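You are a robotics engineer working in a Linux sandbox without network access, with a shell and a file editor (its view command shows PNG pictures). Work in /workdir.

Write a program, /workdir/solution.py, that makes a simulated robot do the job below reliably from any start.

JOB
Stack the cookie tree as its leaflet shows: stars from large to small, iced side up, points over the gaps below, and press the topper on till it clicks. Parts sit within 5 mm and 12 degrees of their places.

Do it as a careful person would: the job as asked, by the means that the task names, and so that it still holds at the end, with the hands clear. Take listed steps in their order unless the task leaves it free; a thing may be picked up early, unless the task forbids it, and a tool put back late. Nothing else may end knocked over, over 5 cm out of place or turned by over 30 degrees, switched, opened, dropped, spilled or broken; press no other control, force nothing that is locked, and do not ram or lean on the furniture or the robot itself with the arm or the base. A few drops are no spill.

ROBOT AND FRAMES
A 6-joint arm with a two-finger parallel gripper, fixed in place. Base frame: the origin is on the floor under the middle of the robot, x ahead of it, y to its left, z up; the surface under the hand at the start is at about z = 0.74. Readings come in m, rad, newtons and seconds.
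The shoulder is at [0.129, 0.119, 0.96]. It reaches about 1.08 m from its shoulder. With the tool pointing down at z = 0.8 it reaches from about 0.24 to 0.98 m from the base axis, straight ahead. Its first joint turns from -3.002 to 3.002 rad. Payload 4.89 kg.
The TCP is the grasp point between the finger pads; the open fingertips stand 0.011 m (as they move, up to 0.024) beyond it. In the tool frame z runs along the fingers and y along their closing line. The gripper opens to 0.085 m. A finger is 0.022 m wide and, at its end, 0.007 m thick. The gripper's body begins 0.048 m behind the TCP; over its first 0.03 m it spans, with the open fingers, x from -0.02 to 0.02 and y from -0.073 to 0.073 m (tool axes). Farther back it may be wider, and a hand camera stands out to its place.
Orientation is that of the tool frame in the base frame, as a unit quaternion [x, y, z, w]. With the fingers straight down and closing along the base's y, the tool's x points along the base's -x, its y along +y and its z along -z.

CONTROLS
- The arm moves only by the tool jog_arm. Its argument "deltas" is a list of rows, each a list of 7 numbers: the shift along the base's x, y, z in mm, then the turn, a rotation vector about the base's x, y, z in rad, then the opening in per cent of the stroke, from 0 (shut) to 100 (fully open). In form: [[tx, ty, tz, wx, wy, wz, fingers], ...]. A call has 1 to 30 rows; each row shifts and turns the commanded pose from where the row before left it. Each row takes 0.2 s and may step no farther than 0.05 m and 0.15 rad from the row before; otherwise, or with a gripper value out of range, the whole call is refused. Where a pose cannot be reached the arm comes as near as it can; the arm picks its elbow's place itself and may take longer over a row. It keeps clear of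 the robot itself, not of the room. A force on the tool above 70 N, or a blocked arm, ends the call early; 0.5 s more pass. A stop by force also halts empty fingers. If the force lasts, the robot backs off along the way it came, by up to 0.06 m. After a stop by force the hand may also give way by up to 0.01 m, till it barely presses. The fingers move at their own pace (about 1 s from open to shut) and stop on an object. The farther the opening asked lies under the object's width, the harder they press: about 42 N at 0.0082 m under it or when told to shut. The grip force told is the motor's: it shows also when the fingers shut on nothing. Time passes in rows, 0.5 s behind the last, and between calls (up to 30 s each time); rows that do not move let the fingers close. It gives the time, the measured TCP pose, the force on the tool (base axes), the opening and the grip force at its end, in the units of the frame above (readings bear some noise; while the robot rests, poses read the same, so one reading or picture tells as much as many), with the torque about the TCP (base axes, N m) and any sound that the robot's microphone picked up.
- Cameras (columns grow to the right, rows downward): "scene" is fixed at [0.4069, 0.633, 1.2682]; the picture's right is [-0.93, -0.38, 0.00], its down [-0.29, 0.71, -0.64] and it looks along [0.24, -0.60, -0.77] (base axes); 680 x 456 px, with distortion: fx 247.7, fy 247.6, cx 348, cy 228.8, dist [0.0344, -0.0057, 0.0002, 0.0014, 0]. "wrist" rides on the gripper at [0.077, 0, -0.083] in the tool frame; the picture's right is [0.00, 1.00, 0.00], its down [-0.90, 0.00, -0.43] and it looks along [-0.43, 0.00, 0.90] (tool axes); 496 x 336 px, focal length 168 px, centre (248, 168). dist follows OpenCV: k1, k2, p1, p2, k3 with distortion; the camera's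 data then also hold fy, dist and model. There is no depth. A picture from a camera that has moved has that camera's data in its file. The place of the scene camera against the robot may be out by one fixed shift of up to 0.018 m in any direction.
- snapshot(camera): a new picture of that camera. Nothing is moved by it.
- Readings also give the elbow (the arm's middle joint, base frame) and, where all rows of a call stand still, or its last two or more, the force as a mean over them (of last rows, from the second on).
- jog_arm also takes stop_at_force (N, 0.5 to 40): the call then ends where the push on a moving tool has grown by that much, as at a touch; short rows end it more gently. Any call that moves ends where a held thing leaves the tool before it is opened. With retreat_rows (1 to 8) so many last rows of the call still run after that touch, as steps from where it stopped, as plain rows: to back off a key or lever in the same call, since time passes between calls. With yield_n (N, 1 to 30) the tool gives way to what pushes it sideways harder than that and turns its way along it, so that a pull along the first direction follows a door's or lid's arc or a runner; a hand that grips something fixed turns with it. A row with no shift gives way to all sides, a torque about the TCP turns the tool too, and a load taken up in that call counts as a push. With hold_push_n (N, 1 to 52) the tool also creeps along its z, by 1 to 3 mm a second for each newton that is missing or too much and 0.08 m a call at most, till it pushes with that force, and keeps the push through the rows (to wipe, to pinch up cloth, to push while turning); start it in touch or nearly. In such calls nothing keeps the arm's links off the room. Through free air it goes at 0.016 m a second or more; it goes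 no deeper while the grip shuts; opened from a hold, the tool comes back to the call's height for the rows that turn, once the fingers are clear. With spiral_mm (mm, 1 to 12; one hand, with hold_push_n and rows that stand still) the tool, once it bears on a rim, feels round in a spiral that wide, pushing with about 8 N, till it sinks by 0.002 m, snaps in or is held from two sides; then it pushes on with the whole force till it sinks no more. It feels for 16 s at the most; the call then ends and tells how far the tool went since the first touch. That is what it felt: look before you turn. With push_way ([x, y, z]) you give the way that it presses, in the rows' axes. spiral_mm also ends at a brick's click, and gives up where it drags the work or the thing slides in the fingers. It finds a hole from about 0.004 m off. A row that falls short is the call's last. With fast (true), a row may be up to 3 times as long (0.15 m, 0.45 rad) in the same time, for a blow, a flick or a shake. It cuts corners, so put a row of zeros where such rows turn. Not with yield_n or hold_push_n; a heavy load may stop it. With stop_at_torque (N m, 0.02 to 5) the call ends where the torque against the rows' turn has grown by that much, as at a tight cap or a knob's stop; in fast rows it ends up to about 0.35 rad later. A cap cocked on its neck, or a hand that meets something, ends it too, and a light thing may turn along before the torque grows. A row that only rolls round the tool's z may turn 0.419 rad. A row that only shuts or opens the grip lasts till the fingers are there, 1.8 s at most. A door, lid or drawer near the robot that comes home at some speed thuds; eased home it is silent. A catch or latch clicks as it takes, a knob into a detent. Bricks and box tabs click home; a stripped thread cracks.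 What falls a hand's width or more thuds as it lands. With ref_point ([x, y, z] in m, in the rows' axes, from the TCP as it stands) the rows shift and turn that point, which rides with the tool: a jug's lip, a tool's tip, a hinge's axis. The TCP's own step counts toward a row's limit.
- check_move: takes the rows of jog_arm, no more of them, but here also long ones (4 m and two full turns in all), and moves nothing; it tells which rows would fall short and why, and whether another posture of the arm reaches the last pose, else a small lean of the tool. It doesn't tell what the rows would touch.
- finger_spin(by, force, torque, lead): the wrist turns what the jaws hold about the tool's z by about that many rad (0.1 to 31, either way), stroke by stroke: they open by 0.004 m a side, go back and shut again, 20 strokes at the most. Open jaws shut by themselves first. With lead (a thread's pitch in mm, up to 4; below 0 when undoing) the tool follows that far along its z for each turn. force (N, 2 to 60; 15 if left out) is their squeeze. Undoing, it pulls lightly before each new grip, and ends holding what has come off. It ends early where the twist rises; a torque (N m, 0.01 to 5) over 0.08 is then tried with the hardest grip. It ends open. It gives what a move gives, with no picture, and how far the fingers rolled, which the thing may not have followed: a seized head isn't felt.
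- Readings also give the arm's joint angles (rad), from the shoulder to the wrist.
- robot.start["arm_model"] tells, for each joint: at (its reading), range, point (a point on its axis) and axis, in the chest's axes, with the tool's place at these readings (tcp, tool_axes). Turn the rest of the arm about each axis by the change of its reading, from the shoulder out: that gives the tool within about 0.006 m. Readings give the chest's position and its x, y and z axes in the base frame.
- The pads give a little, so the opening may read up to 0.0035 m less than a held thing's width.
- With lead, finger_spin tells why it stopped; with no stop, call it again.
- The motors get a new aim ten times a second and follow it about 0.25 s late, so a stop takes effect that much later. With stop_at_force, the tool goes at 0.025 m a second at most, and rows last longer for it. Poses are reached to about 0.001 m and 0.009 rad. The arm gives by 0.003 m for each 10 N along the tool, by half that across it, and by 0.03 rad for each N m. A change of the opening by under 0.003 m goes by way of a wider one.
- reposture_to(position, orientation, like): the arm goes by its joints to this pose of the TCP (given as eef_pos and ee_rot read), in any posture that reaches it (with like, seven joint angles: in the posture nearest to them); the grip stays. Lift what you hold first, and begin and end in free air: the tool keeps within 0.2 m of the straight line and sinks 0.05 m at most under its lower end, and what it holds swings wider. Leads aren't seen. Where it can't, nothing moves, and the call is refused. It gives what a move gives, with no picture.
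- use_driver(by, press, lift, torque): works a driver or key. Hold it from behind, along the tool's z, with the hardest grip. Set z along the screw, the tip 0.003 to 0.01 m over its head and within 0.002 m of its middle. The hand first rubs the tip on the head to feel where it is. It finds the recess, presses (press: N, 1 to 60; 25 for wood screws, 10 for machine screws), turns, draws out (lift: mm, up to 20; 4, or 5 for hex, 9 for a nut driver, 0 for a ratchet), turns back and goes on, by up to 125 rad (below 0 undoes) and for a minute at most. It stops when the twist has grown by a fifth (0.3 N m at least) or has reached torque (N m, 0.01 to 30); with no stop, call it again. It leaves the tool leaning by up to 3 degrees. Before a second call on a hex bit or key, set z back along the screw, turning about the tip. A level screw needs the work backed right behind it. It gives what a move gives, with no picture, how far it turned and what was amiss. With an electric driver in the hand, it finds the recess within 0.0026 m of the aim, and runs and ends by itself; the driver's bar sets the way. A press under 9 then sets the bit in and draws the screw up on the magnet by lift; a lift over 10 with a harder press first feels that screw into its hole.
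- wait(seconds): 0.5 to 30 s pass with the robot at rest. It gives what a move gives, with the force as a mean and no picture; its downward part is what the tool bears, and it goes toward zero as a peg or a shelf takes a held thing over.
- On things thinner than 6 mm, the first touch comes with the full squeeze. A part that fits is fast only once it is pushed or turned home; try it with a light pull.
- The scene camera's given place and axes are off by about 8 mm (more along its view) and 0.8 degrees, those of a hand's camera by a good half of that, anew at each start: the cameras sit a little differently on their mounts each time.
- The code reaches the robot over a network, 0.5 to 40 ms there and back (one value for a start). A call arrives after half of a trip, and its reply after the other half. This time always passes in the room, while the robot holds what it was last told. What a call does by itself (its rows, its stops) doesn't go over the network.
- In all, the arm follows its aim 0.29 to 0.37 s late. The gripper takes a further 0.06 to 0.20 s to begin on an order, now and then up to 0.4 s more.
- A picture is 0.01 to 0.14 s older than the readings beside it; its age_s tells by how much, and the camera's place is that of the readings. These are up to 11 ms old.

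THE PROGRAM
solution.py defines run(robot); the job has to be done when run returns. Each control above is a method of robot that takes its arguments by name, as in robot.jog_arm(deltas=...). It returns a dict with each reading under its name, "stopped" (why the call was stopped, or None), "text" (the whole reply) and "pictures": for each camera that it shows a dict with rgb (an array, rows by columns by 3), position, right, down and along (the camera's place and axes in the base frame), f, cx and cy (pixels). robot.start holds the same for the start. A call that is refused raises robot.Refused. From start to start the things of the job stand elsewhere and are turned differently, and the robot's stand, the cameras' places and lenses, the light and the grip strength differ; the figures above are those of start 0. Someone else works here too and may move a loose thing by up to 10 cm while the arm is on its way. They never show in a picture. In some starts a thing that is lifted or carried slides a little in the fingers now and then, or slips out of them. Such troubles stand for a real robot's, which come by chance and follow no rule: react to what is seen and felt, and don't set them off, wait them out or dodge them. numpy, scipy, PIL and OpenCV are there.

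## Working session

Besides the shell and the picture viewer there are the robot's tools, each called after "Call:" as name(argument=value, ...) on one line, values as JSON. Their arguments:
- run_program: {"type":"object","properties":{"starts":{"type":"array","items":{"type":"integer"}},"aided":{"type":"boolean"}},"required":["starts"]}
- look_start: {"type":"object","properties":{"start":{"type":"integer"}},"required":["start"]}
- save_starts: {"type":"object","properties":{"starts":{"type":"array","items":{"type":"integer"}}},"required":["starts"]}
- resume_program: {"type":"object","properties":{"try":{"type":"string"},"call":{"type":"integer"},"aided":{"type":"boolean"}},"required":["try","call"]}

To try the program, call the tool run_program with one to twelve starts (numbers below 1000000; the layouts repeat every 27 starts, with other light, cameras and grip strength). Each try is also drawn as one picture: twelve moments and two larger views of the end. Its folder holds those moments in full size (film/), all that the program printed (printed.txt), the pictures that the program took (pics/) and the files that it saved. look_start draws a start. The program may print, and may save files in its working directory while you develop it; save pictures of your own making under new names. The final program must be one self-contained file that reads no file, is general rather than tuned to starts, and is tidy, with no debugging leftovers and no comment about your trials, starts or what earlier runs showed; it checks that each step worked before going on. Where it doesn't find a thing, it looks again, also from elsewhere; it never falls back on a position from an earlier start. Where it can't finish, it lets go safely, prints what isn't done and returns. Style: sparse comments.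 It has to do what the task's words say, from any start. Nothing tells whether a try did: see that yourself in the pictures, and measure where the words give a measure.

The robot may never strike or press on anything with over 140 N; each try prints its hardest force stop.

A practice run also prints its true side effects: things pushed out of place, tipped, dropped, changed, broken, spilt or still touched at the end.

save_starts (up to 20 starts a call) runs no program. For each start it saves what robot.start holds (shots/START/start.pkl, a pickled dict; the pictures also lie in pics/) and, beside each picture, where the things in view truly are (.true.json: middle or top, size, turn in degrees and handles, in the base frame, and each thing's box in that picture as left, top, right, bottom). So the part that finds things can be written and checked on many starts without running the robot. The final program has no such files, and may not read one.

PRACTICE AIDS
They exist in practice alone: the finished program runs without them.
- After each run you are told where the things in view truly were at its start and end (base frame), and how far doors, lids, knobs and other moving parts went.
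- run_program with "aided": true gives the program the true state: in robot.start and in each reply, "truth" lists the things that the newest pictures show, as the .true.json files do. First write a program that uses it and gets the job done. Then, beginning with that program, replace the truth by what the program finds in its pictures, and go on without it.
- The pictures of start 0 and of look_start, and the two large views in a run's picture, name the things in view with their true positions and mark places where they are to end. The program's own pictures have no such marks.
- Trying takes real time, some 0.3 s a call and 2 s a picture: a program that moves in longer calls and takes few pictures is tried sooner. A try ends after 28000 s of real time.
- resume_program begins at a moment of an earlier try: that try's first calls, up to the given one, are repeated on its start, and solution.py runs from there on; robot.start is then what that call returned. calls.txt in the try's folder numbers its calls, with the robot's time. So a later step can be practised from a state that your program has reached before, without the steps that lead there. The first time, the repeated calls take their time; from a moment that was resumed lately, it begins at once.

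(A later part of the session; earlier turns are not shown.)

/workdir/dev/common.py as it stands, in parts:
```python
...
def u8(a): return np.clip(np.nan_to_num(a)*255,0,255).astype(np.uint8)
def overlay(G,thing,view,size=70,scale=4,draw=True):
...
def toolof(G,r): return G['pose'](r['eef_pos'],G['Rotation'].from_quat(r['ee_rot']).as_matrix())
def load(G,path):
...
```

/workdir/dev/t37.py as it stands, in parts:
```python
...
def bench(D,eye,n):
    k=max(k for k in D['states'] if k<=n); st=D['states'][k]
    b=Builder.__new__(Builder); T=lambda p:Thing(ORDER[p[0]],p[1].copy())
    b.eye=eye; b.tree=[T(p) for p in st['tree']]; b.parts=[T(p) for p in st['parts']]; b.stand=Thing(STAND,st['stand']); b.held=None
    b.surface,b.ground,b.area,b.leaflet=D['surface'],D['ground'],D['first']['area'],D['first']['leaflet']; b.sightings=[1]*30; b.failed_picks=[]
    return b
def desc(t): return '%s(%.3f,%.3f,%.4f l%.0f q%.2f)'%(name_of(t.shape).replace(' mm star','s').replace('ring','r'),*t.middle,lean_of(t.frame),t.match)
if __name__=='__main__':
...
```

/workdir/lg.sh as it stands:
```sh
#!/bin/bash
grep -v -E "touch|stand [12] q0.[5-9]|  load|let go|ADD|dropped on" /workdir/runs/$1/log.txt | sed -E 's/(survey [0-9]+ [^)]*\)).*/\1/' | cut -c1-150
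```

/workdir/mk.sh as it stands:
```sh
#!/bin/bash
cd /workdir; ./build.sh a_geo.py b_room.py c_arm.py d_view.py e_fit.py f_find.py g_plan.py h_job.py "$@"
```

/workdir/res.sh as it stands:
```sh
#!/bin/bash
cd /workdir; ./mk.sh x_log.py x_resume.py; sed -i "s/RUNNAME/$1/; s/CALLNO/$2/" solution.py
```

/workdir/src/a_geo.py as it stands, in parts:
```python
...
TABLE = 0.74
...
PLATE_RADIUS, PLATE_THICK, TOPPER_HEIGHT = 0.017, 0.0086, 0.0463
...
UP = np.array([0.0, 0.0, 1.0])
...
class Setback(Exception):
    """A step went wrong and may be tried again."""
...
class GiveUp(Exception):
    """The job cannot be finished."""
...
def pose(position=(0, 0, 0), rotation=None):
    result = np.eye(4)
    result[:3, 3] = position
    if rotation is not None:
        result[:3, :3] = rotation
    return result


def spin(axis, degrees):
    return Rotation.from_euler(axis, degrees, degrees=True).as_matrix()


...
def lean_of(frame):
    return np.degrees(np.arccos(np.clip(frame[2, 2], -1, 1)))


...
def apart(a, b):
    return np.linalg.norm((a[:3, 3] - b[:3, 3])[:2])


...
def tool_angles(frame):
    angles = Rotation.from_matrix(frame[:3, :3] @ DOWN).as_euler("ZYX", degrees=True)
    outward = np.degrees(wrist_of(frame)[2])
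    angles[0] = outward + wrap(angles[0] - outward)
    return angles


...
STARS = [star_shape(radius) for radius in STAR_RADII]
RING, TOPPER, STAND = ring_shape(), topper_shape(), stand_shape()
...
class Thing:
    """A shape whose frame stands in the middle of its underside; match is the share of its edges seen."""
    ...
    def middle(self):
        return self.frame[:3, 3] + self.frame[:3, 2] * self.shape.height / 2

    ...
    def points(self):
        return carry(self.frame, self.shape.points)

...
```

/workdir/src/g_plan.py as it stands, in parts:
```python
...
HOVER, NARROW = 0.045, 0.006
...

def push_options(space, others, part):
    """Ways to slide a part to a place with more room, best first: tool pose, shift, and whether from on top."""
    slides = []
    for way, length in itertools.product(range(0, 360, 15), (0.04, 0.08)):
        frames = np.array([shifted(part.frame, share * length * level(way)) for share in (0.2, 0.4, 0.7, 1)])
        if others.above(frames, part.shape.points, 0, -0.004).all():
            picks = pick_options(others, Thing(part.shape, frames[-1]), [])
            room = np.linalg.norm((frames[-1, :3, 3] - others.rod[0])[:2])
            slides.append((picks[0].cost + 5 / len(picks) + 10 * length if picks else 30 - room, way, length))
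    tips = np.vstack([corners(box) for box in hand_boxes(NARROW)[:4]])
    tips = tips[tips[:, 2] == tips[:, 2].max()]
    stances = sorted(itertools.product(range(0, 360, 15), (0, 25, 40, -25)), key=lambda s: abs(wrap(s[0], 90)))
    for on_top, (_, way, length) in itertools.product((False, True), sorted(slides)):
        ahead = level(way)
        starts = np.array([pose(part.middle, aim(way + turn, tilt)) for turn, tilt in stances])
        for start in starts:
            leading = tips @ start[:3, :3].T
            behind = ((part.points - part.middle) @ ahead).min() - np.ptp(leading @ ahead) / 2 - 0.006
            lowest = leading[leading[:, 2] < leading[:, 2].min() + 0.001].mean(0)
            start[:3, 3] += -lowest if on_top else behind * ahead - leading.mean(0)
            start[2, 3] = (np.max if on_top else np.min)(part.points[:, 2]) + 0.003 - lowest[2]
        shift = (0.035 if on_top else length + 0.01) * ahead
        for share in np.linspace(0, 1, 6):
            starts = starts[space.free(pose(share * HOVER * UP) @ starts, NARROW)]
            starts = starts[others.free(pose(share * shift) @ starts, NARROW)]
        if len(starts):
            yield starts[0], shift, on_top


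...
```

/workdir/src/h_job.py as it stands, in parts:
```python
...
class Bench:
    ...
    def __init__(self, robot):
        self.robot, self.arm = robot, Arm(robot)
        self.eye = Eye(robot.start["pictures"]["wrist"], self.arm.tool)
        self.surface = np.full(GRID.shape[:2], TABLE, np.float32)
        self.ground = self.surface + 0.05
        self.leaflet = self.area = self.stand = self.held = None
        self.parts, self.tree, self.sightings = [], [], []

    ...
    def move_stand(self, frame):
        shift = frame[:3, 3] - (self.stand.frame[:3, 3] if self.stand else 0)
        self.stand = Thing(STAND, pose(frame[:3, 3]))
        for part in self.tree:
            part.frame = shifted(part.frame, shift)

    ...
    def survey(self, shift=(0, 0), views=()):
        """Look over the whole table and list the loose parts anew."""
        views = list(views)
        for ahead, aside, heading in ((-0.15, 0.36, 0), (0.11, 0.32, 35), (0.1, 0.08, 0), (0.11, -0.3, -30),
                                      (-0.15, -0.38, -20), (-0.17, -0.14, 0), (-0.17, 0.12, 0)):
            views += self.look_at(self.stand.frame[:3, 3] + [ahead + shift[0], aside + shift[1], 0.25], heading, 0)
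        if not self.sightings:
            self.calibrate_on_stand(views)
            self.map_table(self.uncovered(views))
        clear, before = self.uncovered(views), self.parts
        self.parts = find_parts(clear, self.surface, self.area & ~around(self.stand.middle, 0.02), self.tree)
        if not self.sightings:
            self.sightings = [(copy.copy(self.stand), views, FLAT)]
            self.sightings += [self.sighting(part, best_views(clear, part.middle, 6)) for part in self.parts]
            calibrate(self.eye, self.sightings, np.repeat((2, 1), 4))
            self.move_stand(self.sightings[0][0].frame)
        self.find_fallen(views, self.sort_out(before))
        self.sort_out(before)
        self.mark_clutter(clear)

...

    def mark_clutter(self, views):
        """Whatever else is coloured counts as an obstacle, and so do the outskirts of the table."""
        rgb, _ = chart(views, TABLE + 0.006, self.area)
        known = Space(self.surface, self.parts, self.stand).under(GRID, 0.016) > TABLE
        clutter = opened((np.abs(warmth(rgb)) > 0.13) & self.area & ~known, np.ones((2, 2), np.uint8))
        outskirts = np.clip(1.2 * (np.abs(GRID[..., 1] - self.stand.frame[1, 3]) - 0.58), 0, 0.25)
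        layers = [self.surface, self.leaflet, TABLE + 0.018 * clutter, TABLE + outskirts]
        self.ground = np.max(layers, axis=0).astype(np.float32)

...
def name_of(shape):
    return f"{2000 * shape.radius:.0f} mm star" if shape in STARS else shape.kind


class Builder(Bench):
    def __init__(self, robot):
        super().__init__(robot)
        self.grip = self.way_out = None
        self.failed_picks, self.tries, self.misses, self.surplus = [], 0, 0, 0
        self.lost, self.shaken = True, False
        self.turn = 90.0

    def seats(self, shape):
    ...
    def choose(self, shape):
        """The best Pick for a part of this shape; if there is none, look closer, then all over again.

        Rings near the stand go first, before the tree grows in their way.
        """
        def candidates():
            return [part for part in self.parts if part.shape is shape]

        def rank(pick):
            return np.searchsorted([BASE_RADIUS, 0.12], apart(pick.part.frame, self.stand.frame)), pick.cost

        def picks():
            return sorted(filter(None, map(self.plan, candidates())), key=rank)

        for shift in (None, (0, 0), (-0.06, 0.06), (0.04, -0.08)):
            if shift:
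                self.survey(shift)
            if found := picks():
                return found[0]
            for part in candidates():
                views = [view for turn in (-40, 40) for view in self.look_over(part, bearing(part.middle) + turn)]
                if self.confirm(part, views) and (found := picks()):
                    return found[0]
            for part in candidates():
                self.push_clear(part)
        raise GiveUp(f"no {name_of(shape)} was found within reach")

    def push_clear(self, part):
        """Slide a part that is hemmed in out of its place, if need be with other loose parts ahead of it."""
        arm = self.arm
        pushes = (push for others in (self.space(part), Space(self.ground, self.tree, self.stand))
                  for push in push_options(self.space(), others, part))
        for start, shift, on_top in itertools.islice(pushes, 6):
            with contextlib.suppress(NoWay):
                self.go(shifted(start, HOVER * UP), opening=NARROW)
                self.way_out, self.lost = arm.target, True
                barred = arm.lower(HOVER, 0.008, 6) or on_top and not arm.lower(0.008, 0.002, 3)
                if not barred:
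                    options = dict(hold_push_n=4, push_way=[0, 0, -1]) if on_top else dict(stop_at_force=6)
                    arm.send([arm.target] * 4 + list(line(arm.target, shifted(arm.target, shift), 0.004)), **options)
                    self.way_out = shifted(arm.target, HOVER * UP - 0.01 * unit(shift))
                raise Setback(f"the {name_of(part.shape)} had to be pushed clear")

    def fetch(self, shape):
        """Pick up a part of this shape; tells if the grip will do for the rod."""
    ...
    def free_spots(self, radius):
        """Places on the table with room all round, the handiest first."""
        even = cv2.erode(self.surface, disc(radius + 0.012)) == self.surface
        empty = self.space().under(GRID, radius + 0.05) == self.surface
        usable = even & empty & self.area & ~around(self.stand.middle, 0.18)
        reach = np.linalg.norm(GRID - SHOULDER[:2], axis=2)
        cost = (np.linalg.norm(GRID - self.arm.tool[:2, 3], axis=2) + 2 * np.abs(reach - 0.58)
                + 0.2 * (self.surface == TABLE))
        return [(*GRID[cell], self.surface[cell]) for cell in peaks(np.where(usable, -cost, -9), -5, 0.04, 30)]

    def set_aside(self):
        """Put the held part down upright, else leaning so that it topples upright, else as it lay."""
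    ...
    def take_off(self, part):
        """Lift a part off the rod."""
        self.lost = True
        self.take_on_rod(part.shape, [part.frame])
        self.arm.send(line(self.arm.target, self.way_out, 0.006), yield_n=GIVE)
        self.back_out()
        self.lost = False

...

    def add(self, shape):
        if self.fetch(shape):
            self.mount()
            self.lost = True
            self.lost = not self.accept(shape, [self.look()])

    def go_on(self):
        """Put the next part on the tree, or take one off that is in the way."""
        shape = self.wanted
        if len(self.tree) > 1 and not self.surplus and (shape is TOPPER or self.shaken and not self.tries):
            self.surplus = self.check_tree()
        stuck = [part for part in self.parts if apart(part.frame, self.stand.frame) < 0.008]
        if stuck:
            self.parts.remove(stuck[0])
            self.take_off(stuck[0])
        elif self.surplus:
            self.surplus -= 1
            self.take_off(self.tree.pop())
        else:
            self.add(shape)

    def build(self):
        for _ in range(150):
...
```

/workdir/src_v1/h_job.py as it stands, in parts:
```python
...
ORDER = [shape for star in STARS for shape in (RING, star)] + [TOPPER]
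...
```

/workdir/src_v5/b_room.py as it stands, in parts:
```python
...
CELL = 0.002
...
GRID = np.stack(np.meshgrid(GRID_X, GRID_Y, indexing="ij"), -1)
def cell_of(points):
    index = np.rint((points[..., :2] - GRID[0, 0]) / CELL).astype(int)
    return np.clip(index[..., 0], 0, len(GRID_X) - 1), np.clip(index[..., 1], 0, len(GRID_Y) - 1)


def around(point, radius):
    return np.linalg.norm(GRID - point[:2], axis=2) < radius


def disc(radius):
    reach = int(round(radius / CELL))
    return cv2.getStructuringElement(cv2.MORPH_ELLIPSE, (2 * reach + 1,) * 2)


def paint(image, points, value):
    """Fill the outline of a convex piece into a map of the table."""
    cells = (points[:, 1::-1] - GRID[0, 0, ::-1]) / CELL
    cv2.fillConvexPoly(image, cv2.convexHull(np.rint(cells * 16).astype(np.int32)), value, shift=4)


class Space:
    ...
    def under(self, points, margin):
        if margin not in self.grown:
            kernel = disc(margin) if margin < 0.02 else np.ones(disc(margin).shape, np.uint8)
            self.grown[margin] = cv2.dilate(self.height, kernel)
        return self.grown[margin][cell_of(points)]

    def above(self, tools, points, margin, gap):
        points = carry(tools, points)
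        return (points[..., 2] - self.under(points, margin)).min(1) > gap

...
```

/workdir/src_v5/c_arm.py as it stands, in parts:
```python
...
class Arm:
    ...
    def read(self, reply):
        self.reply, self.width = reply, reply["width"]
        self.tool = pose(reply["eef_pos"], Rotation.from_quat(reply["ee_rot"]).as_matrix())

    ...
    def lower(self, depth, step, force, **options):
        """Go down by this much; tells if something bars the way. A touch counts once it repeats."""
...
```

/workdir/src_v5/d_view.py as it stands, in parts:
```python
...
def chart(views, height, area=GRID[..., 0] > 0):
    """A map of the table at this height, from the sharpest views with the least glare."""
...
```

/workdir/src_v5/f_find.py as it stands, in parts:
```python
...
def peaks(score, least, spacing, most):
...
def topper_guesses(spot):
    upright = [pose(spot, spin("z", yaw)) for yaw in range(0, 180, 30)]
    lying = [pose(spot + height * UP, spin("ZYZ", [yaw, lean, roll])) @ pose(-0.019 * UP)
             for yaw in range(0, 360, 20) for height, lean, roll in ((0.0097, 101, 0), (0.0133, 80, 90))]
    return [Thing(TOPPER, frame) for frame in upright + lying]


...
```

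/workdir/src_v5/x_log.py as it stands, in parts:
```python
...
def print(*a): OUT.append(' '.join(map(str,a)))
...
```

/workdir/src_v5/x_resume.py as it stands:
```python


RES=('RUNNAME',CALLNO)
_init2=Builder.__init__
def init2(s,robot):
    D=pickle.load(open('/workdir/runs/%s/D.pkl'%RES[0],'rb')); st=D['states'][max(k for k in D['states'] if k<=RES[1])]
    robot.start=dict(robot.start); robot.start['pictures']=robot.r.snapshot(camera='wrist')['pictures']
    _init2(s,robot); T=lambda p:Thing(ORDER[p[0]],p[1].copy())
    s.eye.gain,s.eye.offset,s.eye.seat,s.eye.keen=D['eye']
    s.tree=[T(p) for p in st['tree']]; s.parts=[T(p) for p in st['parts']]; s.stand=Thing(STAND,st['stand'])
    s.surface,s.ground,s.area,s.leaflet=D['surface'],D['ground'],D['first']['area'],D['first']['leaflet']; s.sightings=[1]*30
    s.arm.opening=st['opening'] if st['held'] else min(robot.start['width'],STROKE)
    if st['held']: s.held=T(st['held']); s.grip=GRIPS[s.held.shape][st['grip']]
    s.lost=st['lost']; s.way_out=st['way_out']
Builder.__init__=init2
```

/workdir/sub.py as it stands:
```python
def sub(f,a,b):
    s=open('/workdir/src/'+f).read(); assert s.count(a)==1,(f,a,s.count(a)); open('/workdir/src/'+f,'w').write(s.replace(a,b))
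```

```bash
cd /workdir; sed -n '/^\[359 /,/^\[371 /p' runs/031_start70/log.txt | cut -c1-150; sed -n '/^\[464 /,/^\[490 /p' runs/031_start70/log.txt | cut -c1-150|head -5; ./lg.sh 031_start68 | tail -28 | grep -v "inspect False"| cut -c1-130; cat > dev/t68.py <<'E'
from t37 import *
import t37; globals().update(vars(t37))
ims=[]
D,eye=load(G,'/workdir/runs/031_start70/D.pkl')
for n,k,o in D['log']:
    if 360<=n<=364 or 465<=n<=470 or 421<=n<=425: print(n,{a:b for a,b in k.items() if a!='deltas'},len(k['deltas']),np.round(o['eef_pos'],4),tool_angles(toolof(G,o)).round(),o['width'],o['contact_force'],bool(o['stopped']))
b=bench(D,eye,400); p=[p for p in b.parts if p.shape is STARS[2]][0]
ims+=[overlay(G,p,q['view'],200,2) for q in D['pics'] if q['n'] in (357,359)]
D,eye=load(G,'/workdir/runs/031_start68/D.pkl'); b=bench(D,eye,1045); p=Thing(TOPPER,pose((.895,.085,.74)))
ims+=[overlay(G,p,q['view'],100,4,False) for q in D['pics'] if 1045<=q['n']<=1049][:1]
print([(x['centre'],x['tilt'],x['yaw']) for q in D['pics'] if q['n'] in(1046,1047,1048) for x in q['truth'] if 'topper' in x['name']])
cv2.imwrite('/workdir/pics/s6.png',np.hstack(ims)[...,::-1])
E
OMP_NUM_THREADS=1 python dev/t68.py
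```

```text
[359 688s]   PUSH? 94s(0.637,0.085,0.7584 l24 q0.79)
Trying again: the 94 mm star had to be pushed clear.
[371 713s]   stand 2 q0.48 [ 1.8 -0.2]
[464 905s]   PUSH? 94s(0.640,0.081,0.7571 l23 q0.76)
Trying again: the 94 mm star had to be pushed clear.
[476 930s]   stand 2 q0.51 [ 1.3 -0.1]
[476 930s]   inspect False 2 94s(0.556,0.082,0.8180 l1 q0.14) q0.14 dyaw 1.7 dz 0.0
[490 953s] survey 12 94s(0.640,0.082,0.7572 l24 q0.68) r(0.396,0.073,0.7400 l2 q0.96) r(0.603,-0.177,0.7480 l4 q0.95) r(0.695,0.112,0.7399 l3 q0.94) r
[1565 3049s] survey 1 topper(0.932,0.041,0.7471 l74 q0.51)
[1569 3059s]   tree surplus 0 turn 76 0(-1) -4(-6) 1(0) 4(0) 1(0) 0(0) 1(0) 0(?)
Trying again: the topper is not where it was.
[1577 3079s]   tree surplus 0 turn 76 0(-1) -4(-6) 1(0) 4(0) 2(0) -1(0) 1(0) 0(?)
[1591 3101s] survey 1 topper(0.909,0.042,0.7391 l8 q0.50)
Trying again: the topper is not where it was.
[1601 3132s]   tree surplus 0 turn 76 0(-1) -4(-6) 0(0) 4(0) 1(0) -1(0) 0(0) 0(?)
[1615 3154s] survey 1 topper(0.910,0.042,0.7384 l10 q0.47)
Trying again: the topper is not where it was.
[1627 3188s]   tree surplus 0 turn 76 1(-1) -4(-6) 1(0) 4(0) 1(0) -1(0) 0(0) 0(?)
[1641 3210s] survey 1 topper(0.909,0.043,0.7385 l10 q0.51)
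Trying again: the topper is not where it was.
[1651 3240s]   tree surplus 0 turn 76 1(-1) -4(-6) 1(0) 4(0) 1(0) -1(0) 1(0) 0(?)
Trying again: the topper is not where it was.
[1659 3261s]   tree surplus 0 turn 76 1(-1) -3(-6) 1(0) 3(0) 1(0) -0(0) 0(0) 1(?)
[1677 3297s] survey 1 topper(0.908,0.041,0.7384 l6 q0.48)
Trying again: the topper is not where it was.
[1688 3333s]   tree surplus 0 turn 76 1(-1) -4(-6) 1(0) 3(0) 2(0) -0(0) 1(0) 1(?)
[1702 3355s] survey 1 topper(0.890,0.035,0.7823 l148 q0.60)
[1706 3368s]   PUSH? topper(0.890,0.035,0.7808 l146 q0.63)
Trying again: the topper had to be pushed clear.
[1732 3416s] survey 1 topper(0.932,0.041,0.7488 l77 q0.50)
[1736 3426s]   tree surplus 0 turn 76 0(-1) -4(-6) 1(0) 3(0) 2(0) -0(0) 0(0) 0(?)
Trying again: the topper is not where it was.
Not done: the topper could not be put on. Not on the tree: topper.
[1741 3440s] END 16 cpu 282
360 {} 1 [0.6395 0.0857 0.8343] [48. -0. -0.] 0.0055 [0.3, -0.4, 0.6] False
361 {} 23 [0.6389 0.0847 0.8628] [-15.  25.   0.] 0.0055 [0.2, 0.8, -0.2] False
362 {'stop_at_force': 6} 6 [0.6385 0.084  0.8178] [-15.  25.   0.] 0.0055 [0.3, 0.2, -1.6] False
363 {'stop_at_force': 3} 5 [0.6391 0.0846 0.8096] [-15.  25.   0.] 0.0055 [-0.4, 0.1, 0.1] False
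364 {} 5 [0.6393 0.0852 0.8636] [-15.  25.   0.] 0.0055 [0.5, 0.4, 0.3] False
421 {} 4 [0.6392 0.1308 0.8365] [-61. -31. -27.] 0.0652 [-0.3, 0.6, 0.6] False
422 {'stop_at_force': 6} 5 [0.6381 0.1312 0.7944] [-61. -31. -27.] 0.0652 [0.4, 0.0, 0.2] False
423 {} 1 [0.639  0.1309 0.7954] [-61. -31. -27.] 0.0652 [-0.8, 0.0, -0.5] False
424 {} 1 [0.6397 0.1326 0.7958] [-61. -31. -27.] 0.0652 [-0.1, -0.5, 0.8] False
425 {} 1 [0.6391 0.132  0.7956] [-61. -31. -27.] 0.0652 [0.0, -0.2, 0.5] False
465 {} 1 [0.642  0.0835 0.8344] [48.  0.  0.] 0.0057 [-0.4, 0.3, -0.2] False
466 {} 23 [0.6433 0.0794 0.8591] [-15.  25.   0.] 0.0057 [-0.3, 0.8, 0.0] False
467 {'stop_at_force': 6} 6 [0.6438 0.0795 0.8159] [-15.  25.   0.] 0.0057 [-0.1, -0.5, -0.2] False
468 {'stop_at_force': 3} 5 [0.6441 0.0802 0.8078] [-15.  25.   0.] 0.0057 [0.2, -0.9, 0.2] False
469 {} 5 [0.645  0.0796 0.8622] [-15.  25.   0.] 0.0057 [1.0, -0.3, 0.3] False
470 {} 11 [0.5487 0.1499 1.0982] [0. 0. 0.] 0.0057 [0.8, 0.6, 0.1] False
[]
```

View /workdir/pics/s6.png

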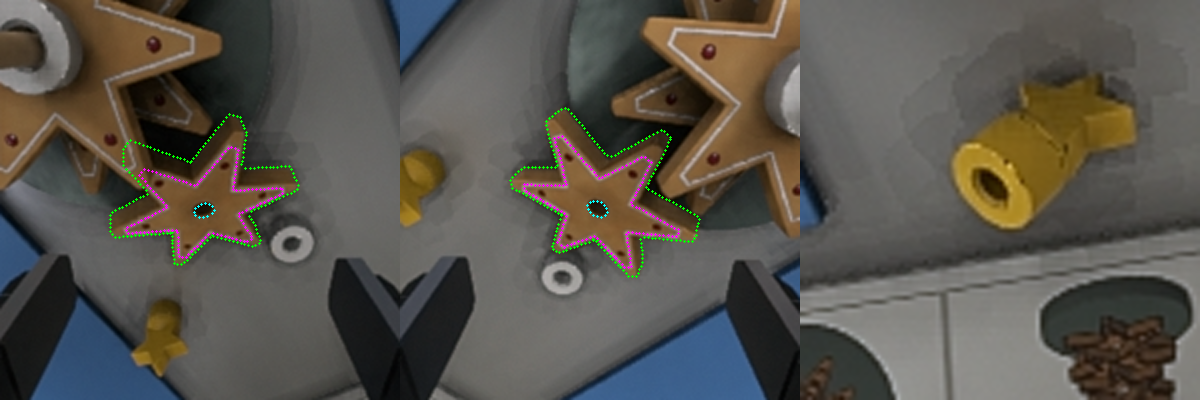

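```bash
cd /workdir; for f in runs/02[4-6]_*/log.txt runs/030_*/log.txt; do awk -v f=$f '/ADD/{a=$0} /left the tool.\]|shifted in the f|did not/{split(f,p,"/"); sub(/.*ADD/,"",a); s=$0; sub(/.*row/,"row",s); sub(/: the held thing left the tool.. F\[.*\]/,"",s); print p[2],a,"|",s}' $f; done | cut -c1-110; ls -d runs/02[4-6]_* runs/030_* | wc -l
```

```text
024_start28  1 114 mm star | row 4 w0.0514 z0.8192
024_start29  16 topper | Trying again: the topper has shifted in the fingers.
024_start32  3 104 mm star | Trying again: the 104 mm star did not go onto the rod.
024_start32  3 104 mm star | Trying again: the 104 mm star did not go onto the rod.
025_start41  5 94 mm star | row 10 w0.0446 z0.9744
025_start46  5 94 mm star | row 7 w0.0420 z0.9142
026_start31  3 104 mm star | row 8 w0.0474 z0.9125
026_start42  0 ring | row 22 w0.0150 z0.8740
026_start50  10 ring | row 8 w0.0177 z0.8765
026_start53  7 84 mm star | row 8 w0.0657 z0.8804
030_start56  1 114 mm star | row 4 w0.0520 z0.8166
030_start62  2 ring | row 14 w0.0147 z1.0145
40
```

```bash
cd /workdir; python - <<'E'
from sub import sub
sub('f_find.py','''    return [Thing(TOPPER, frame) for frame in upright + lying]
''','''    on_head = [pose(spot + 0.0138 * UP, spin("ZX", [yaw, 144])) @ pose((PLATE_RADIUS - TOPPER_HEIGHT) * UP)
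               for yaw in range(0, 360, 30)]
    return [Thing(TOPPER, frame) for frame in upright + lying + on_head]
''')
sub('g_plan.py','''    """Ways to slide a part to a place with more room, best first: tool pose, shift, and whether from on top."""
''','''    """Ways to slide a part to a place with more room, best first: tool pose, shift, and whether from on top.

    A topper that stands on its head is pushed high up, so that it lies down.
    """
    bottom, top = part.points[:, 2].min(), part.points[:, 2].max()
    low = top - 0.015 if part.shape is TOPPER and lean_of(part.frame) > 120 else bottom
''')
sub('g_plan.py','''(np.max if on_top else np.min)(part.points[:, 2]) + 0.003''','''(top if on_top else low) + 0.003''')
sub('h_job.py','''                barred = arm.lower(HOVER, 0.008, 6) or on_top and not arm.lower(0.008, 0.002, 3)
''','''                depth = part.points[:, 2].max() - part.middle[2] + 0.005
                barred = arm.lower(HOVER, 0.008, 6) or on_top and not arm.lower(depth, 0.002, 3)
''')
sub('h_job.py','''            for part in candidates():
                self.push_clear(part)
        raise GiveUp(f"no {name_of(shape)} was found within reach")
''','''            for part in candidates() if self.tries < 7 else []:
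                self.push_clear(part)
            if self.tree and shift and self.at_tree(shape):
                self.covered = shape
                raise Setback(f"the tree is in the way of the {name_of(shape)}")
        raise GiveUp(f"no {name_of(shape)} was found within reach")

    def at_tree(self, shape):
        return [part for part in self.parts if part.shape is shape and apart(part.frame, self.stand.frame) < 0.12]
''')
sub('h_job.py','''        self.grip = self.way_out = None
''','''        self.grip = self.way_out = self.covered = None
''')
sub('h_job.py','''        if len(self.tree) > 1 and not self.surplus and (shape is TOPPER or self.shaken and not self.tries):
''','''        if len(self.tree) > 1 and self.unchecked and not self.surplus and (shape is TOPPER or not self.tries):
''')
sub('h_job.py','''            self.take_off(self.tree.pop())
        else:
''','''            self.take_off(self.tree.pop())
        elif self.covered:
            self.uncover(self.covered)
        else:
''')
sub('h_job.py','''    def add(self, shape):
''','''    def uncover(self, shape):
        """Take the tree down, part by part, till a part of this shape at its foot can be picked up."""
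        parts = self.at_tree(shape)
        if self.tree and parts and not any(map(self.plan, parts)):
            return self.take_off(self.tree.pop())
        self.covered, self.tries = None, 0
        self.fetch(shape)

    def add(self, shape):
''')
sub('h_job.py','''            self.failed_picks, self.tries, self.misses, self.surplus = [], 0, 0, 0
            return True
''','''            self.failed_picks, self.tries, self.misses, self.surplus = [], 0, 0, 0
            self.unchecked |= shape is STARS[-1]
            return True
''')
s=open('src/h_job.py').read().replace('shaken','unchecked'); open('src/h_job.py','w').write(s)
import pickle
for r,lo,hi in (('66',900,1100),('68',1500,1750),('70',330,400),('67',880,935)):
    D=pickle.load(open('/workdir/runs/031_start%s/D.pkl'%r,'rb')); print(r,[k for k in D['states'] if lo<k<hi])
E
grep -n "unchecked" src/h_job.py; ./res.sh 031_start70 333
```

```text
66 [905, 923, 934, 961, 1007]
68 [1507, 1515, 1542, 1573, 1597, 1623, 1647, 1655, 1683, 1710]
70 [333, 363, 393]
67 [898, 911, 922, 933]
216:        self.lost, self.unchecked = True, False
518:            self.unchecked |= shape is STARS[-1]
563:        self.lost = self.unchecked = False
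587:                self.unchecked = True
613:        if len(self.tree) > 1 and self.unchecked and not self.surplus and (shape is TOPPER or not self.tries):
```

Call:
resume_program(try="031_start70", call=333, aided=true)

```text
start 70: the program ran to its end; ended at 1281 s after 356 calls; force stops 0; side effects: none; picture: runs/032_start70/film.png
truly, at the start (base frame, m): tree stand middle [0.557, 0.082, 0.849], turned -88.0 degrees; fondant ring middle [0.623, 0.394, 0.753], turned 95.0 degrees; star cookie middle [0.783, 0.458, 0.754], turned 85.0 degrees; fondant ring middle [0.673, 0.296, 0.753], turned 20.0 degrees; star cookie middle [0.767, -0.281, 0.754], turned 156.0 degrees; fondant ring middle [0.688, 0.109, 0.745], turned -91.0 degrees; star cookie middle [0.73, -0.085, 0.754], turned -37.0 degrees; fondant ring middle [0.513, 0.268, 0.753], turned -178.0 degrees; star cookie middle [0.757, 0.283, 0.754], turned -79.0 degrees; fondant ring middle [0.516, 0.193, 0.75], turned 160.0 degrees; star cookie middle [0.402, -0.086, 0.746], turned -156.0 degrees; fondant ring middle [0.603, -0.177, 0.753], turned 55.0 degrees; star cookie middle [0.409, 0.35, 0.746], turned -66.0 degrees; fondant ring middle [0.568, -0.343, 0.745], turned -164.0 degrees; star cookie middle [0.675, 0.521, 0.746], turned 92.0 degrees; fondant ring middle [0.397, 0.073, 0.745], turned 96.0 degrees
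truly, at the end (base frame, m): tree stand middle [0.557, 0.082, 0.849], turned -88.0 degrees; star cookie middle [0.556, 0.082, 0.779], turned 88.0 degrees; star cookie middle [0.556, 0.082, 0.802], turned -117.0 degrees; star cookie middle [0.557, 0.082, 0.824], turned 89.0 degrees; star cookie middle [0.557, 0.082, 0.847], turned -60.0 degrees; star cookie middle [0.557, 0.082, 0.87], turned -89.0 degrees; star cookie middle [0.557, 0.082, 0.893], turned -121.0 degrees; star cookie middle [0.557, 0.082, 0.916], turned 30.0 degrees; star cookie middle [0.557, 0.082, 0.939], turned 60.0 degrees; sugar topper middle [0.557, 0.082, 0.97], turned 90.0 degrees
Trying again: stopped in row 14: the held thing left the tool.
[65 760s]   TURN 94 mm star
Trying again: the 94 mm star had to be put right.
[355 1281s] END 17 cpu 33
```

```bash
cd /workdir; ./lg.sh 032_start70 | head -16; ./res.sh 031_start66 961
```

```text
[8 648s]   stand 2 q0.48 [0.9 0. ]
[8 648s]   inspect False 2 94s(0.556,0.082,0.8183 l1 q0.13) q0.13 dyaw 0.7 dz 0.3
[22 671s] survey 12 94s(0.637,0.086,0.7569 l21 q0.64)
[26 684s]   stand 2 q0.49 [ 0.4 -0.2]
[26 684s]   tree surplus 0 turn 90 -1(-2) -1(-1)
[36 712s]   take 94s(0.637,0.085,0.7589 l24 q0.67) TRUE d[0. 0. 0.] tilt 24 size 94
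[44 723s]   fetched True style 43 51 3 ang [-61. -31. -27.] w 0.0509 off [0.3 0.  1.5]
[46 729s]   stand 1 q0.49 [-2.2 -0.1]
   [56] ['heard: thud', 'stopped in row 14: the held thing left the tool'] F[0.1, 0.4, 0.0] w0.0411 z0.9792
Trying again: stopped in row 14: the held thing left the tool.
[65 760s]   stand 2 q0.47 [ 1.8 -0.7]
[65 760s]   inspect True 2 94s(0.557,0.082,0.8184 l0 q0.63) q0.63 dyaw -29.0 dz 0.4
[65 760s]   TURN 94 mm star
[67 763s]   take 94s(0.557,0.082,0.8185 l0 q0.00) TRUE d[ 0.  1. -1.] tilt 0 size 94
Trying again: the 94 mm star had to be put right.
[84 795s]   stand 2 q0.47 [ 0.9 -0.1]
```

Call:
resume_program(try="031_start66", call=961, aided=true)

```text
start 66: the program ran to its end; ended at 2595 s after 288 calls; force stops 0; side effects: tree star1 on the floor; picture: runs/033_start66/film.png
truly, at the start (base frame, m): tree stand middle [0.742, 0.151, 0.849], turned -93.0 degrees; fondant ring middle [0.563, 0.321, 0.745], turned -123.0 degrees; star cookie middle [0.97, 0.449, 0.752], turned 46.0 degrees; fondant ring middle [0.715, 0.493, 0.753], turned -88.0 degrees; star cookie middle [0.802, -0.283, 0.75], turned -175.0 degrees; fondant ring middle [0.871, 0.168, 0.745], turned 157.0 degrees; star cookie middle [0.884, 0.015, 0.754], turned -180.0 degrees; fondant ring middle [0.674, 0.353, 0.753], turned -35.0 degrees; star cookie middle [0.55, 0.413, 0.746], turned 116.0 degrees; fondant ring middle [0.685, -0.248, 0.75], turned 151.0 degrees; star cookie middle [0.551, -0.006, 0.746], turned -161.0 degrees; fondant ring middle [0.916, -0.059, 0.753], turned -17.0 degrees; star cookie middle [0.771, 0.332, 0.754], turned -54.0 degrees; fondant ring middle [0.649, -0.147, 0.751], turned 84.0 degrees; star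 cookie middle [0.829, 0.51, 0.754], turned 62.0 degrees; fondant ring middle [0.711, -0.31, 0.745], turned -25.0 degrees
truly, at the end (base frame, m): tree stand middle [0.743, 0.151, 0.849], turned -93.0 degrees; fondant ring middle [0.679, 0.396, 0.753], turned 8.0 degrees; star cookie middle [0.248, 0.132, 0.03], turned -5.0 degrees; fondant ring middle [0.742, 0.15, 0.767], turned -110.0 degrees; star cookie middle [0.794, 0.33, 0.754], turned -59.0 degrees; fondant ring middle [0.679, 0.32, 0.753], turned 168.0 degrees; star cookie middle [0.789, -0.146, 0.754], turned 78.0 degrees; fondant ring middle [0.586, -0.036, 0.745], turned 22.0 degrees; star cookie middle [0.479, 0.399, 0.746], turned -104.0 degrees; fondant ring middle [0.783, -0.026, 0.753], turned 5.0 degrees; star cookie middle [0.564, 0.064, 0.746], turned 91.0 degrees; fondant ring middle [0.677, -0.189, 0.753], turned 26.0 degrees; star cookie middle [0.568, 0.277, 0.746], turned 0.0 degrees; fondant ring middle [0.677, -0.114, 0.753], turned 60.0 degrees; star cookie middle [0.693, -0.025, 0.754], turned 30.0 degrees; fondant ring middle [0.591, -0.23, 0.745], turned 4.0 degrees
Trying again: the tree is in the way of the ring.
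Trying again: the 114 mm star is not where it was.
Not done: no 114 mm star was found within reach. Not on the tree: 114 mm star, ring, 104 mm star, ring, 94 mm star, ring, 84 mm star, ring, 74 mm star, ring, 64 mm star, ring, 54 mm star, ring, 44 mm 
[287 2595s] END 1 cpu 59
```

```bash
cd /workdir; grep -v "stand [12] q" runs/033_start66/log.txt | sed -n '/OFF 104/,$p' | cut -c1-170 | head -40; python - <<'E'
import pickle,numpy as np
from scipy.spatial.transform import Rotation as R
D=pickle.load(open('/workdir/runs/033_start66/D.pkl','rb'))
import re
t=open('/workdir/runs/033_start66/log.txt').read(); n0=int(re.search(r'\[(\d+) \d+s\]   OFF 114',t).group(1))
for n,k,o in D['log']:
    if n0<n<n0+22: print(n,{a:b for a,b in k.items() if a!='deltas'},len(k['deltas']),np.round(o['eef_pos'],3),o['width'],o['contact_force'],o.get('heard'),(o['stopped'] or '')[:40])
E
```

```text
[163 2313s]   OFF 104 mm star
[165 2318s]   take 104s(0.744,0.150,0.7950 l0 q0.00) TRUE d[ 1. -2. -1.] tilt 0 size 104
[179 2352s]   let go at 104s(0.796,0.330,0.7480 l0 q0.00) F [0.9, -0.6, -0.9] ang [ 30. -20.   0.]
[181 2355s]   aside 104s(0.796,0.330,0.7480 l0 q0.00)
[181 2355s]   OFF ring
[183 2363s]   take r(0.744,0.150,0.7840 l0 q0.00) TRUE d[ 1.  0. -1.] tilt 180 size 24
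[196 2400s]   let go at r(0.678,0.395,0.7481 l0 q0.00) F [0.3, -0.2, 0.4] ang [ 30. -43.  -0.]
[198 2403s]   aside r(0.678,0.396,0.7480 l0 q0.00)
[198 2403s]   OFF 114 mm star
[200 2407s]   take 114s(0.744,0.150,0.7720 l0 q0.00) TRUE d[ 1. -1. -1.] tilt 0 size 114
[213 2444s]   let go at 114s(0.337,0.508,0.7402 l0 q0.00) F [0.7, 0.1, -0.6] ang [ 60. -43.  -0.]
   [214] ['heard: thud'] F[0.9, -0.4, 0.1] w0.0735 z0.7626
[215 2446s]   aside 114s(0.338,0.508,0.7400 l0 q0.00)
[222 2462s]   take r(0.724,0.103,0.7623 l1 q0.96) TRUE d[ 0. -1.  1.] tilt 0 size 24
[228 2471s]   fetched True style 43 24 1 ang [ 14. -42.  -0.] w 0.0241 off [-0.1  0.   0.3]
[232 2481s]   let go at r(0.591,-0.230,0.7403 l0 q0.00) F [0.4, 0.0, 0.3] ang [  0. -43.  -0.]
[234 2484s]   aside r(0.590,-0.230,0.7400 l0 q0.00)
[234 2484s] ADD 1 114 mm star
Trying again: the 114 mm star is not where it was.
[240 2497s] ADD 1 114 mm star
[254 2522s] survey 15 r(0.591,-0.232,0.7396 l3 q0.93) r(0.679,0.395,0.7479 l1 q0.93) r(0.587,-0.037,0.7399 l2 q0.92) r(0.680,0.319,0.7480 l1 q0.92) r(0.677,-0.190,0.7482 
[268 2548s] survey 16 114s(1.007,0.027,0.8183 l76 q0.46) r(0.680,0.319,0.7482 l1 q0.96) r(0.679,0.396,0.7480 l3 q0.95) r(0.586,-0.037,0.7400 l2 q0.94) r(0.783,-0.027,0.74
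[286 2588s] survey 15 r(0.679,0.395,0.7479 l2 q0.95) r(0.586,-0.037,0.7397 l2 q0.94) r(0.783,-0.027,0.7479 l2 q0.94) r(0.680,0.319,0.7477 l2 q0.93) r(0.677,-0.115,0.7481 
Not done: no 114 mm star was found within reach. Not on the tree: 114 mm star, ring, 104 mm star, ring, 94 mm star, ring, 84 mm star, ring, 74 mm star, ring, 64 mm star, 
[287 2595s] END 1 cpu 59
199 {} 12 [0.687 0.151 1.013] 0.0365 [-0.6, 0.0, 0.4] None 
200 {} 1 [0.687 0.151 1.013] 0.0734 [1.3, -0.5, -0.1] None 
201 {'stop_at_force': 6} 22 [0.687 0.151 0.8  ] 0.0734 [-0.2, 0.0, -0.4] None 
202 {} 1 [0.687 0.151 0.8  ] 0.0734 [-0.7, -0.2, -0.1] None 
203 {} 1 [0.688 0.15  0.798] 0.0734 [-0.2, 0.0, 0.4] None 
204 {} 1 [0.687 0.151 0.798] 0.0734 [0.6, -0.1, 0.3] None 
205 {'stop_at_force': 6} 3 [0.687 0.151 0.794] 0.0734 [-0.2, 0.1, 0.0] None 
206 {} 1 [0.687 0.15  0.794] 0.0609 [0.3, -0.7, 0.1] None 
207 {'yield_n': 1.2} 30 [0.687 0.151 0.971] 0.0609 [0.4, -0.7, 0.0] None 
208 {'yield_n': 1.2} 7 [0.688 0.15  1.013] 0.0609 [-0.3, -0.1, -1.1] None 
209 {} 2 [0.688 0.15  1.012] 0.0609 [0.4, -0.7, 0.2] None 
210 {} 1 [0.688 0.15  1.012] 0.0609 [0.5, 0.1, 0.0] None 
211 {} 24 [0.309 0.459 0.809] 0.0609 [0.7, 0.1, -1.0] None 
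212 {'stop_at_force': 6} 9 [0.309 0.46  0.769] 0.0609 [-0.6, 0.0, -0.5] None 
213 {'stop_at_force': 4} 4 [0.309 0.459 0.763] 0.0609 [0.7, 0.1, -0.6] None 
214 {} 1 [0.309 0.459 0.763] 0.0735 [0.9, -0.4, 0.1] thud 
215 {} 5 [0.309 0.46  0.81 ] 0.0735 [-0.3, 0.7, -0.4] None 
216 {} 22 [0.695 0.108 0.824] 0.0735 [0.1, 0.0, -0.5] None 
217 {} 1 [0.695 0.108 0.824] 0.0852 [-0.3, 0.6, 0.4] None 
219 {} 14 [0.712 0.1   0.833] 0.0852 [0.4, -0.6, 0.2] None 
```

```bash
cd /workdir; cat > dev/t69.py <<'E'
from t37 import *
import t37; globals().update(vars(t37))
ims=[]
for run in ('031_start66','030_start55','030_start61','030_start60'):
    D,eye=load(G,'/workdir/runs/%s/D.pkl'%run)
    vs=[p['view'] for p in D['pics'] if p['n']<=26]
    rgb,_=chart(vs,TABLE); im=u8(rgb)
    pts=np.array([f[:3,3] for _,f in D['first']['parts']]); m=np.zeros(im.shape[:2],np.uint8); paint(m,np.vstack([pts[:,:2],GRID[D['surface']>TABLE+.001][::7]]),1)
    cv2.drawContours(im,cv2.findContours(m,0,1)[0],-1,(255,0,0),2); cv2.drawContours(im,cv2.findContours(D['first']['area'].astype(np.uint8),0,1)[0],-1,(0,255,0),2)
    ims.append(cv2.resize(im[::-1,::-1],None,fx=.66,fy=.66,interpolation=cv2.INTER_AREA))
cv2.imwrite('/workdir/pics/s6.png',np.vstack([np.hstack(ims[:2]),np.hstack(ims[2:])])[...,::-1])
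E
OMP_NUM_THREADS=1 python dev/t69.py
```

```text
(no output)
```

View /workdir/pics/s6.png

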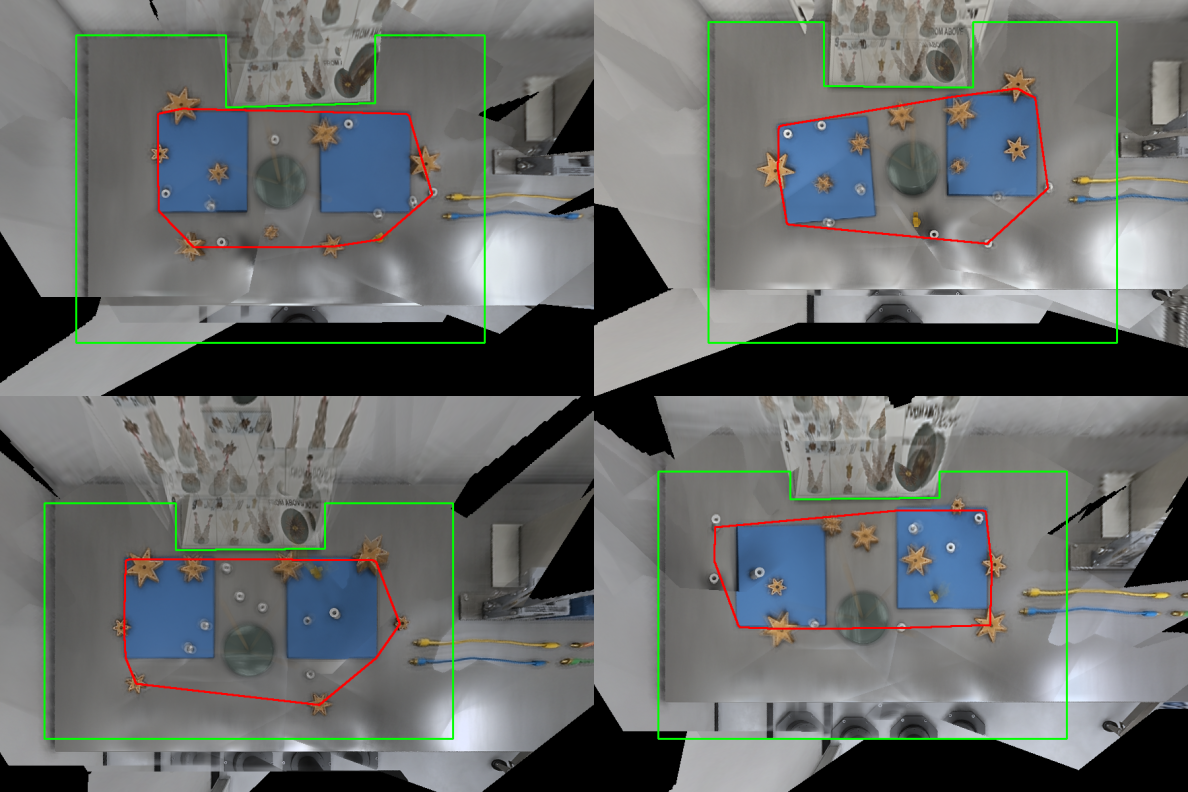

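```bash
cd /workdir; python - <<'E'
from sub import sub
sub('h_job.py','''        self.leaflet = self.area = self.stand = self.held = None
''','''        self.leaflet = self.area = self.astray = self.stand = self.held = None
''')
sub('h_job.py','''            self.move_stand(self.sightings[0][0].frame)
''','''            self.move_stand(self.sightings[0][0].frame)
            self.mark_middle()
''')
sub('h_job.py','''    def mark_clutter(self, views):
''','''    def mark_middle(self):
        """How far each place is from what surely is table: all between the stand, the boards and the stars."""
        borne = [thing.middle[:2] for thing in [self.stand] + self.parts if thing.shape not in (RING, TOPPER)]
        outside = np.ones(self.surface.shape, np.uint8)
        paint(outside, np.vstack([*borne, GRID[self.surface > TABLE]]), 0)
        self.astray = CELL * cv2.distanceTransform(outside, cv2.DIST_L2, 3)

    def mark_clutter(self, views):
''')
sub('h_job.py','''        even = cv2.erode(self.surface, disc(radius + 0.012)) == self.surface
        empty = self.space().under(GRID, radius + 0.05) == self.surface
        usable = even & empty & self.area & ~around(self.stand.middle, 0.18)
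''','''        even = cv2.erode(self.surface, disc(radius + 0.012)) == self.surface
        usable = even & self.area & (self.astray < 0.05) & ~around(self.stand.middle, 0.18)
        space = self.space()
        room = sum(space.under(GRID, radius + margin) == self.surface for margin in (0.01, 0.03, 0.05))
''')
sub('h_job.py','''                + 0.2 * (self.surface == TABLE))
        return [(*GRID[cell], self.surface[cell]) for cell in peaks(np.where(usable, -cost, -9), -5, 0.04, 30)]
''','''                + 0.2 * (self.surface == TABLE))
        merit = usable * (room - cost / 2)
        return [(*GRID[cell], self.surface[cell]) for cell in peaks(merit, 0.1, 0.04, 30)]
''')
sub('h_job.py','push_options(self.space(), others, part))','push_options(self.space(), others, part, self.astray))')
sub('g_plan.py','def push_options(space, others, part):','def push_options(space, others, part, astray):')
sub('g_plan.py','''        if others.above(frames, part.shape.points, 0, -0.004).all():
''','''        on_table = astray[cell_of(frames[-1, :3, 3])] <= max(0.06, astray[cell_of(part.middle)])
        if on_table and others.above(frames, part.shape.points, 0, -0.004).all():
''')
s=open('src/x_resume.py').read()
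s=s.replace("    s.lost=st['lost']","    keep=s.parts; s.parts=[Thing({name_of(q):q for q in ORDER}[n],f) for n,f in D['first']['parts']]; s.mark_middle(); s.parts=keep\n    s.lost=st['lost']")
open('src/x_resume.py','w').write(s)
s=open('dev/t37.py').read()
s=s.replace("    return b\n","    keep=b.parts; b.parts=[Thing({name_of(q):q for q in ORDER}[n],f) for n,f in D['first']['parts']]; b.mark_middle(); b.parts=keep\n    return b\n",1)
open('dev/t37.py','w').write(s)
E
python - <<'E'
import sys; sys.path.insert(0,'/workdir/dev')
from t37 import *
import t37; globals().update(vars(t37))
print(np.float32(TABLE)>TABLE, (np.full(3,TABLE,np.float32)>TABLE), np.__version__)
E
./res.sh 031_start66 961
```

```text
False [False False False] 2.3.5
```

Call:
resume_program(try="031_start66", call=961, aided=true)

```text
start 66: the program ran to its end; ended at 4593 s after 1338 calls; force stops 0; side effects: none; picture: runs/034_start66/film.png
truly, at the start (base frame, m): tree stand middle [0.742, 0.151, 0.849], turned -93.0 degrees; fondant ring middle [0.563, 0.321, 0.745], turned -123.0 degrees; star cookie middle [0.97, 0.449, 0.752], turned 46.0 degrees; fondant ring middle [0.715, 0.493, 0.753], turned -88.0 degrees; star cookie middle [0.802, -0.283, 0.75], turned -175.0 degrees; fondant ring middle [0.871, 0.168, 0.745], turned 157.0 degrees; star cookie middle [0.884, 0.015, 0.754], turned -180.0 degrees; fondant ring middle [0.674, 0.353, 0.753], turned -35.0 degrees; star cookie middle [0.55, 0.413, 0.746], turned 116.0 degrees; fondant ring middle [0.685, -0.248, 0.75], turned 151.0 degrees; star cookie middle [0.551, -0.006, 0.746], turned -161.0 degrees; fondant ring middle [0.916, -0.059, 0.753], turned -17.0 degrees; star cookie middle [0.771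, 0.332, 0.754], turned -54.0 degrees; fondant ring middle [0.649, -0.147, 0.751], turned 84.0 degrees; star cookie middle [0.829, 0.51, 0.754], turned 62.0 degrees; fondant ring middle [0.711, -0.31, 0.745], turned -25.0 degrees
truly, at the end (base frame, m): tree stand middle [0.743, 0.151, 0.849], turned -93.0 degrees; star cookie middle [0.743, 0.15, 0.779], turned -150.0 degrees; star cookie middle [0.744, 0.151, 0.802], turned -59.0 degrees; star cookie middle [0.744, 0.151, 0.824], turned 91.0 degrees; star cookie middle [0.744, 0.15, 0.847], turned -120.0 degrees; star cookie middle [0.743, 0.15, 0.87], turned 90.0 degrees; star cookie middle [0.743, 0.15, 0.893], turned 120.0 degrees; fondant ring middle [0.744, 0.15, 0.927], turned 38.0 degrees; star cookie middle [0.743, 0.151, 0.916], turned 30.0 degrees; star cookie middle [0.743, 0.15, 0.939], turned 180.0 degrees; sugar topper middle [0.743, 0.151, 0.97], turned -90.0 degrees
Trying again: stopped in row 19: the held thing left the tool.
Trying again: the tree is in the way of the ring.
Trying again: stopped in row 4: the held thing left the tool.
Trying again: stopped in row 1: the held thing left the tool.
Trying again: the ring had to be pushed clear.
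[1337 4593s] END 17 cpu 198
```

```bash
cd /workdir; ./lg.sh 034_start66 | grep -v -E "inspect|  take |OFF|tree surplus 0" | cut -c1-120 | awk '/aside|fetched True/{n++; next} {if(n)print "   (" n " fetch/aside)"; n=0; print}'
```

```text
[15 1942s] survey 3 r(1.187,0.419,0.7421 l35 q0.55)
[29 1968s] survey 3 r(0.980,-0.004,0.7491 l53 q0.67)
[47 2008s] survey 3 r(0.724,0.104,0.7616 l4 q0.93)
[51 2020s]   PUSH? r(0.724,0.103,0.7623 l2 q0.91)
Trying again: the tree is in the way of the ring.
   (2 fetch/aside)
   [90] ['heard: thud', 'stopped in row 22: the held thing left the tool'] F[0.4, -0.1, -0.8] w0.0541 z0.8642
Trying again: stopped in row 22: the held thing left the tool.
[112 2149s] survey 5 64s(0.595,0.275,0.7402 l2 q0.54)
   (2 fetch/aside)
[149 2221s]   fetched False style 43 36 1 ang [ 49. -43.   0.] w 0.0359 off [ 0.6  0.  -0. ]
   (1 fetch/aside)
Trying again: the 64 mm star is not where it was.
   (3 fetch/aside)
[257 2419s] survey 3 r(0.724,0.103,0.7620 l2 q0.96)
[261 2432s]   PUSH? r(0.725,0.103,0.7623 l2 q0.89)
Trying again: the tree is in the way of the ring.
   (1 fetch/aside)
   [285] ['stopped in row 13: the held thing left the tool'] F[0.8, -1.5, -0.7] w0.0145 z0.8236
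Trying again: stopped in row 13: the held thing left the tool.
[307 2525s] survey 5 r(0.724,0.103,0.7625 l3 q0.94)
   (4 fetch/aside)
   [376] ['stopped in row 19: the held thing left the tool'] F[-0.2, 0.5, 0.3] w0.0372 z0.8131
Trying again: stopped in row 19: the held thing left the tool.
[398 2741s] survey 9 84s(0.497,0.399,0.7400 l0 q0.72)
   (9 fetch/aside)
[600 3111s] survey 3 r(0.725,0.104,0.7616 l6 q0.94)
[604 3124s]   PUSH? r(0.724,0.103,0.7623 l3 q0.93)
Trying again: the tree is in the way of the ring.
   (21 fetch/aside)
   [976] ['stopped in row 4: the held thing left the tool'] F[0.5, 0.1, -0.8] w0.0374 z0.8100
Trying again: stopped in row 4: the held thing left the tool.
[999 3986s] survey 10 84s(0.496,0.393,0.7399 l0 q0.73)
   (3 fetch/aside)
   [1065] ['stopped in row 1: the held thing left the tool'] F[-0.5, 0.7, 0.6] w0.0648 z0.8048
Trying again: stopped in row 1: the held thing left the tool.
[1087 4144s] survey 8 74s(0.564,0.059,0.7400 l0 q0.67)
   (5 fetch/aside)
[1221 4384s]   PUSH? r(0.681,0.319,0.7480 l0 q0.94)
Trying again: the ring had to be pushed clear.
[1247 4439s] survey 3 r(0.671,0.360,0.7483 l1 q0.95)
   (3 fetch/aside)
   [1333] ['heard: snap'] F[-2.8, 1.3, 2.6] w0.0101 z0.9907
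[1337 4593s] END 17 cpu 198
```

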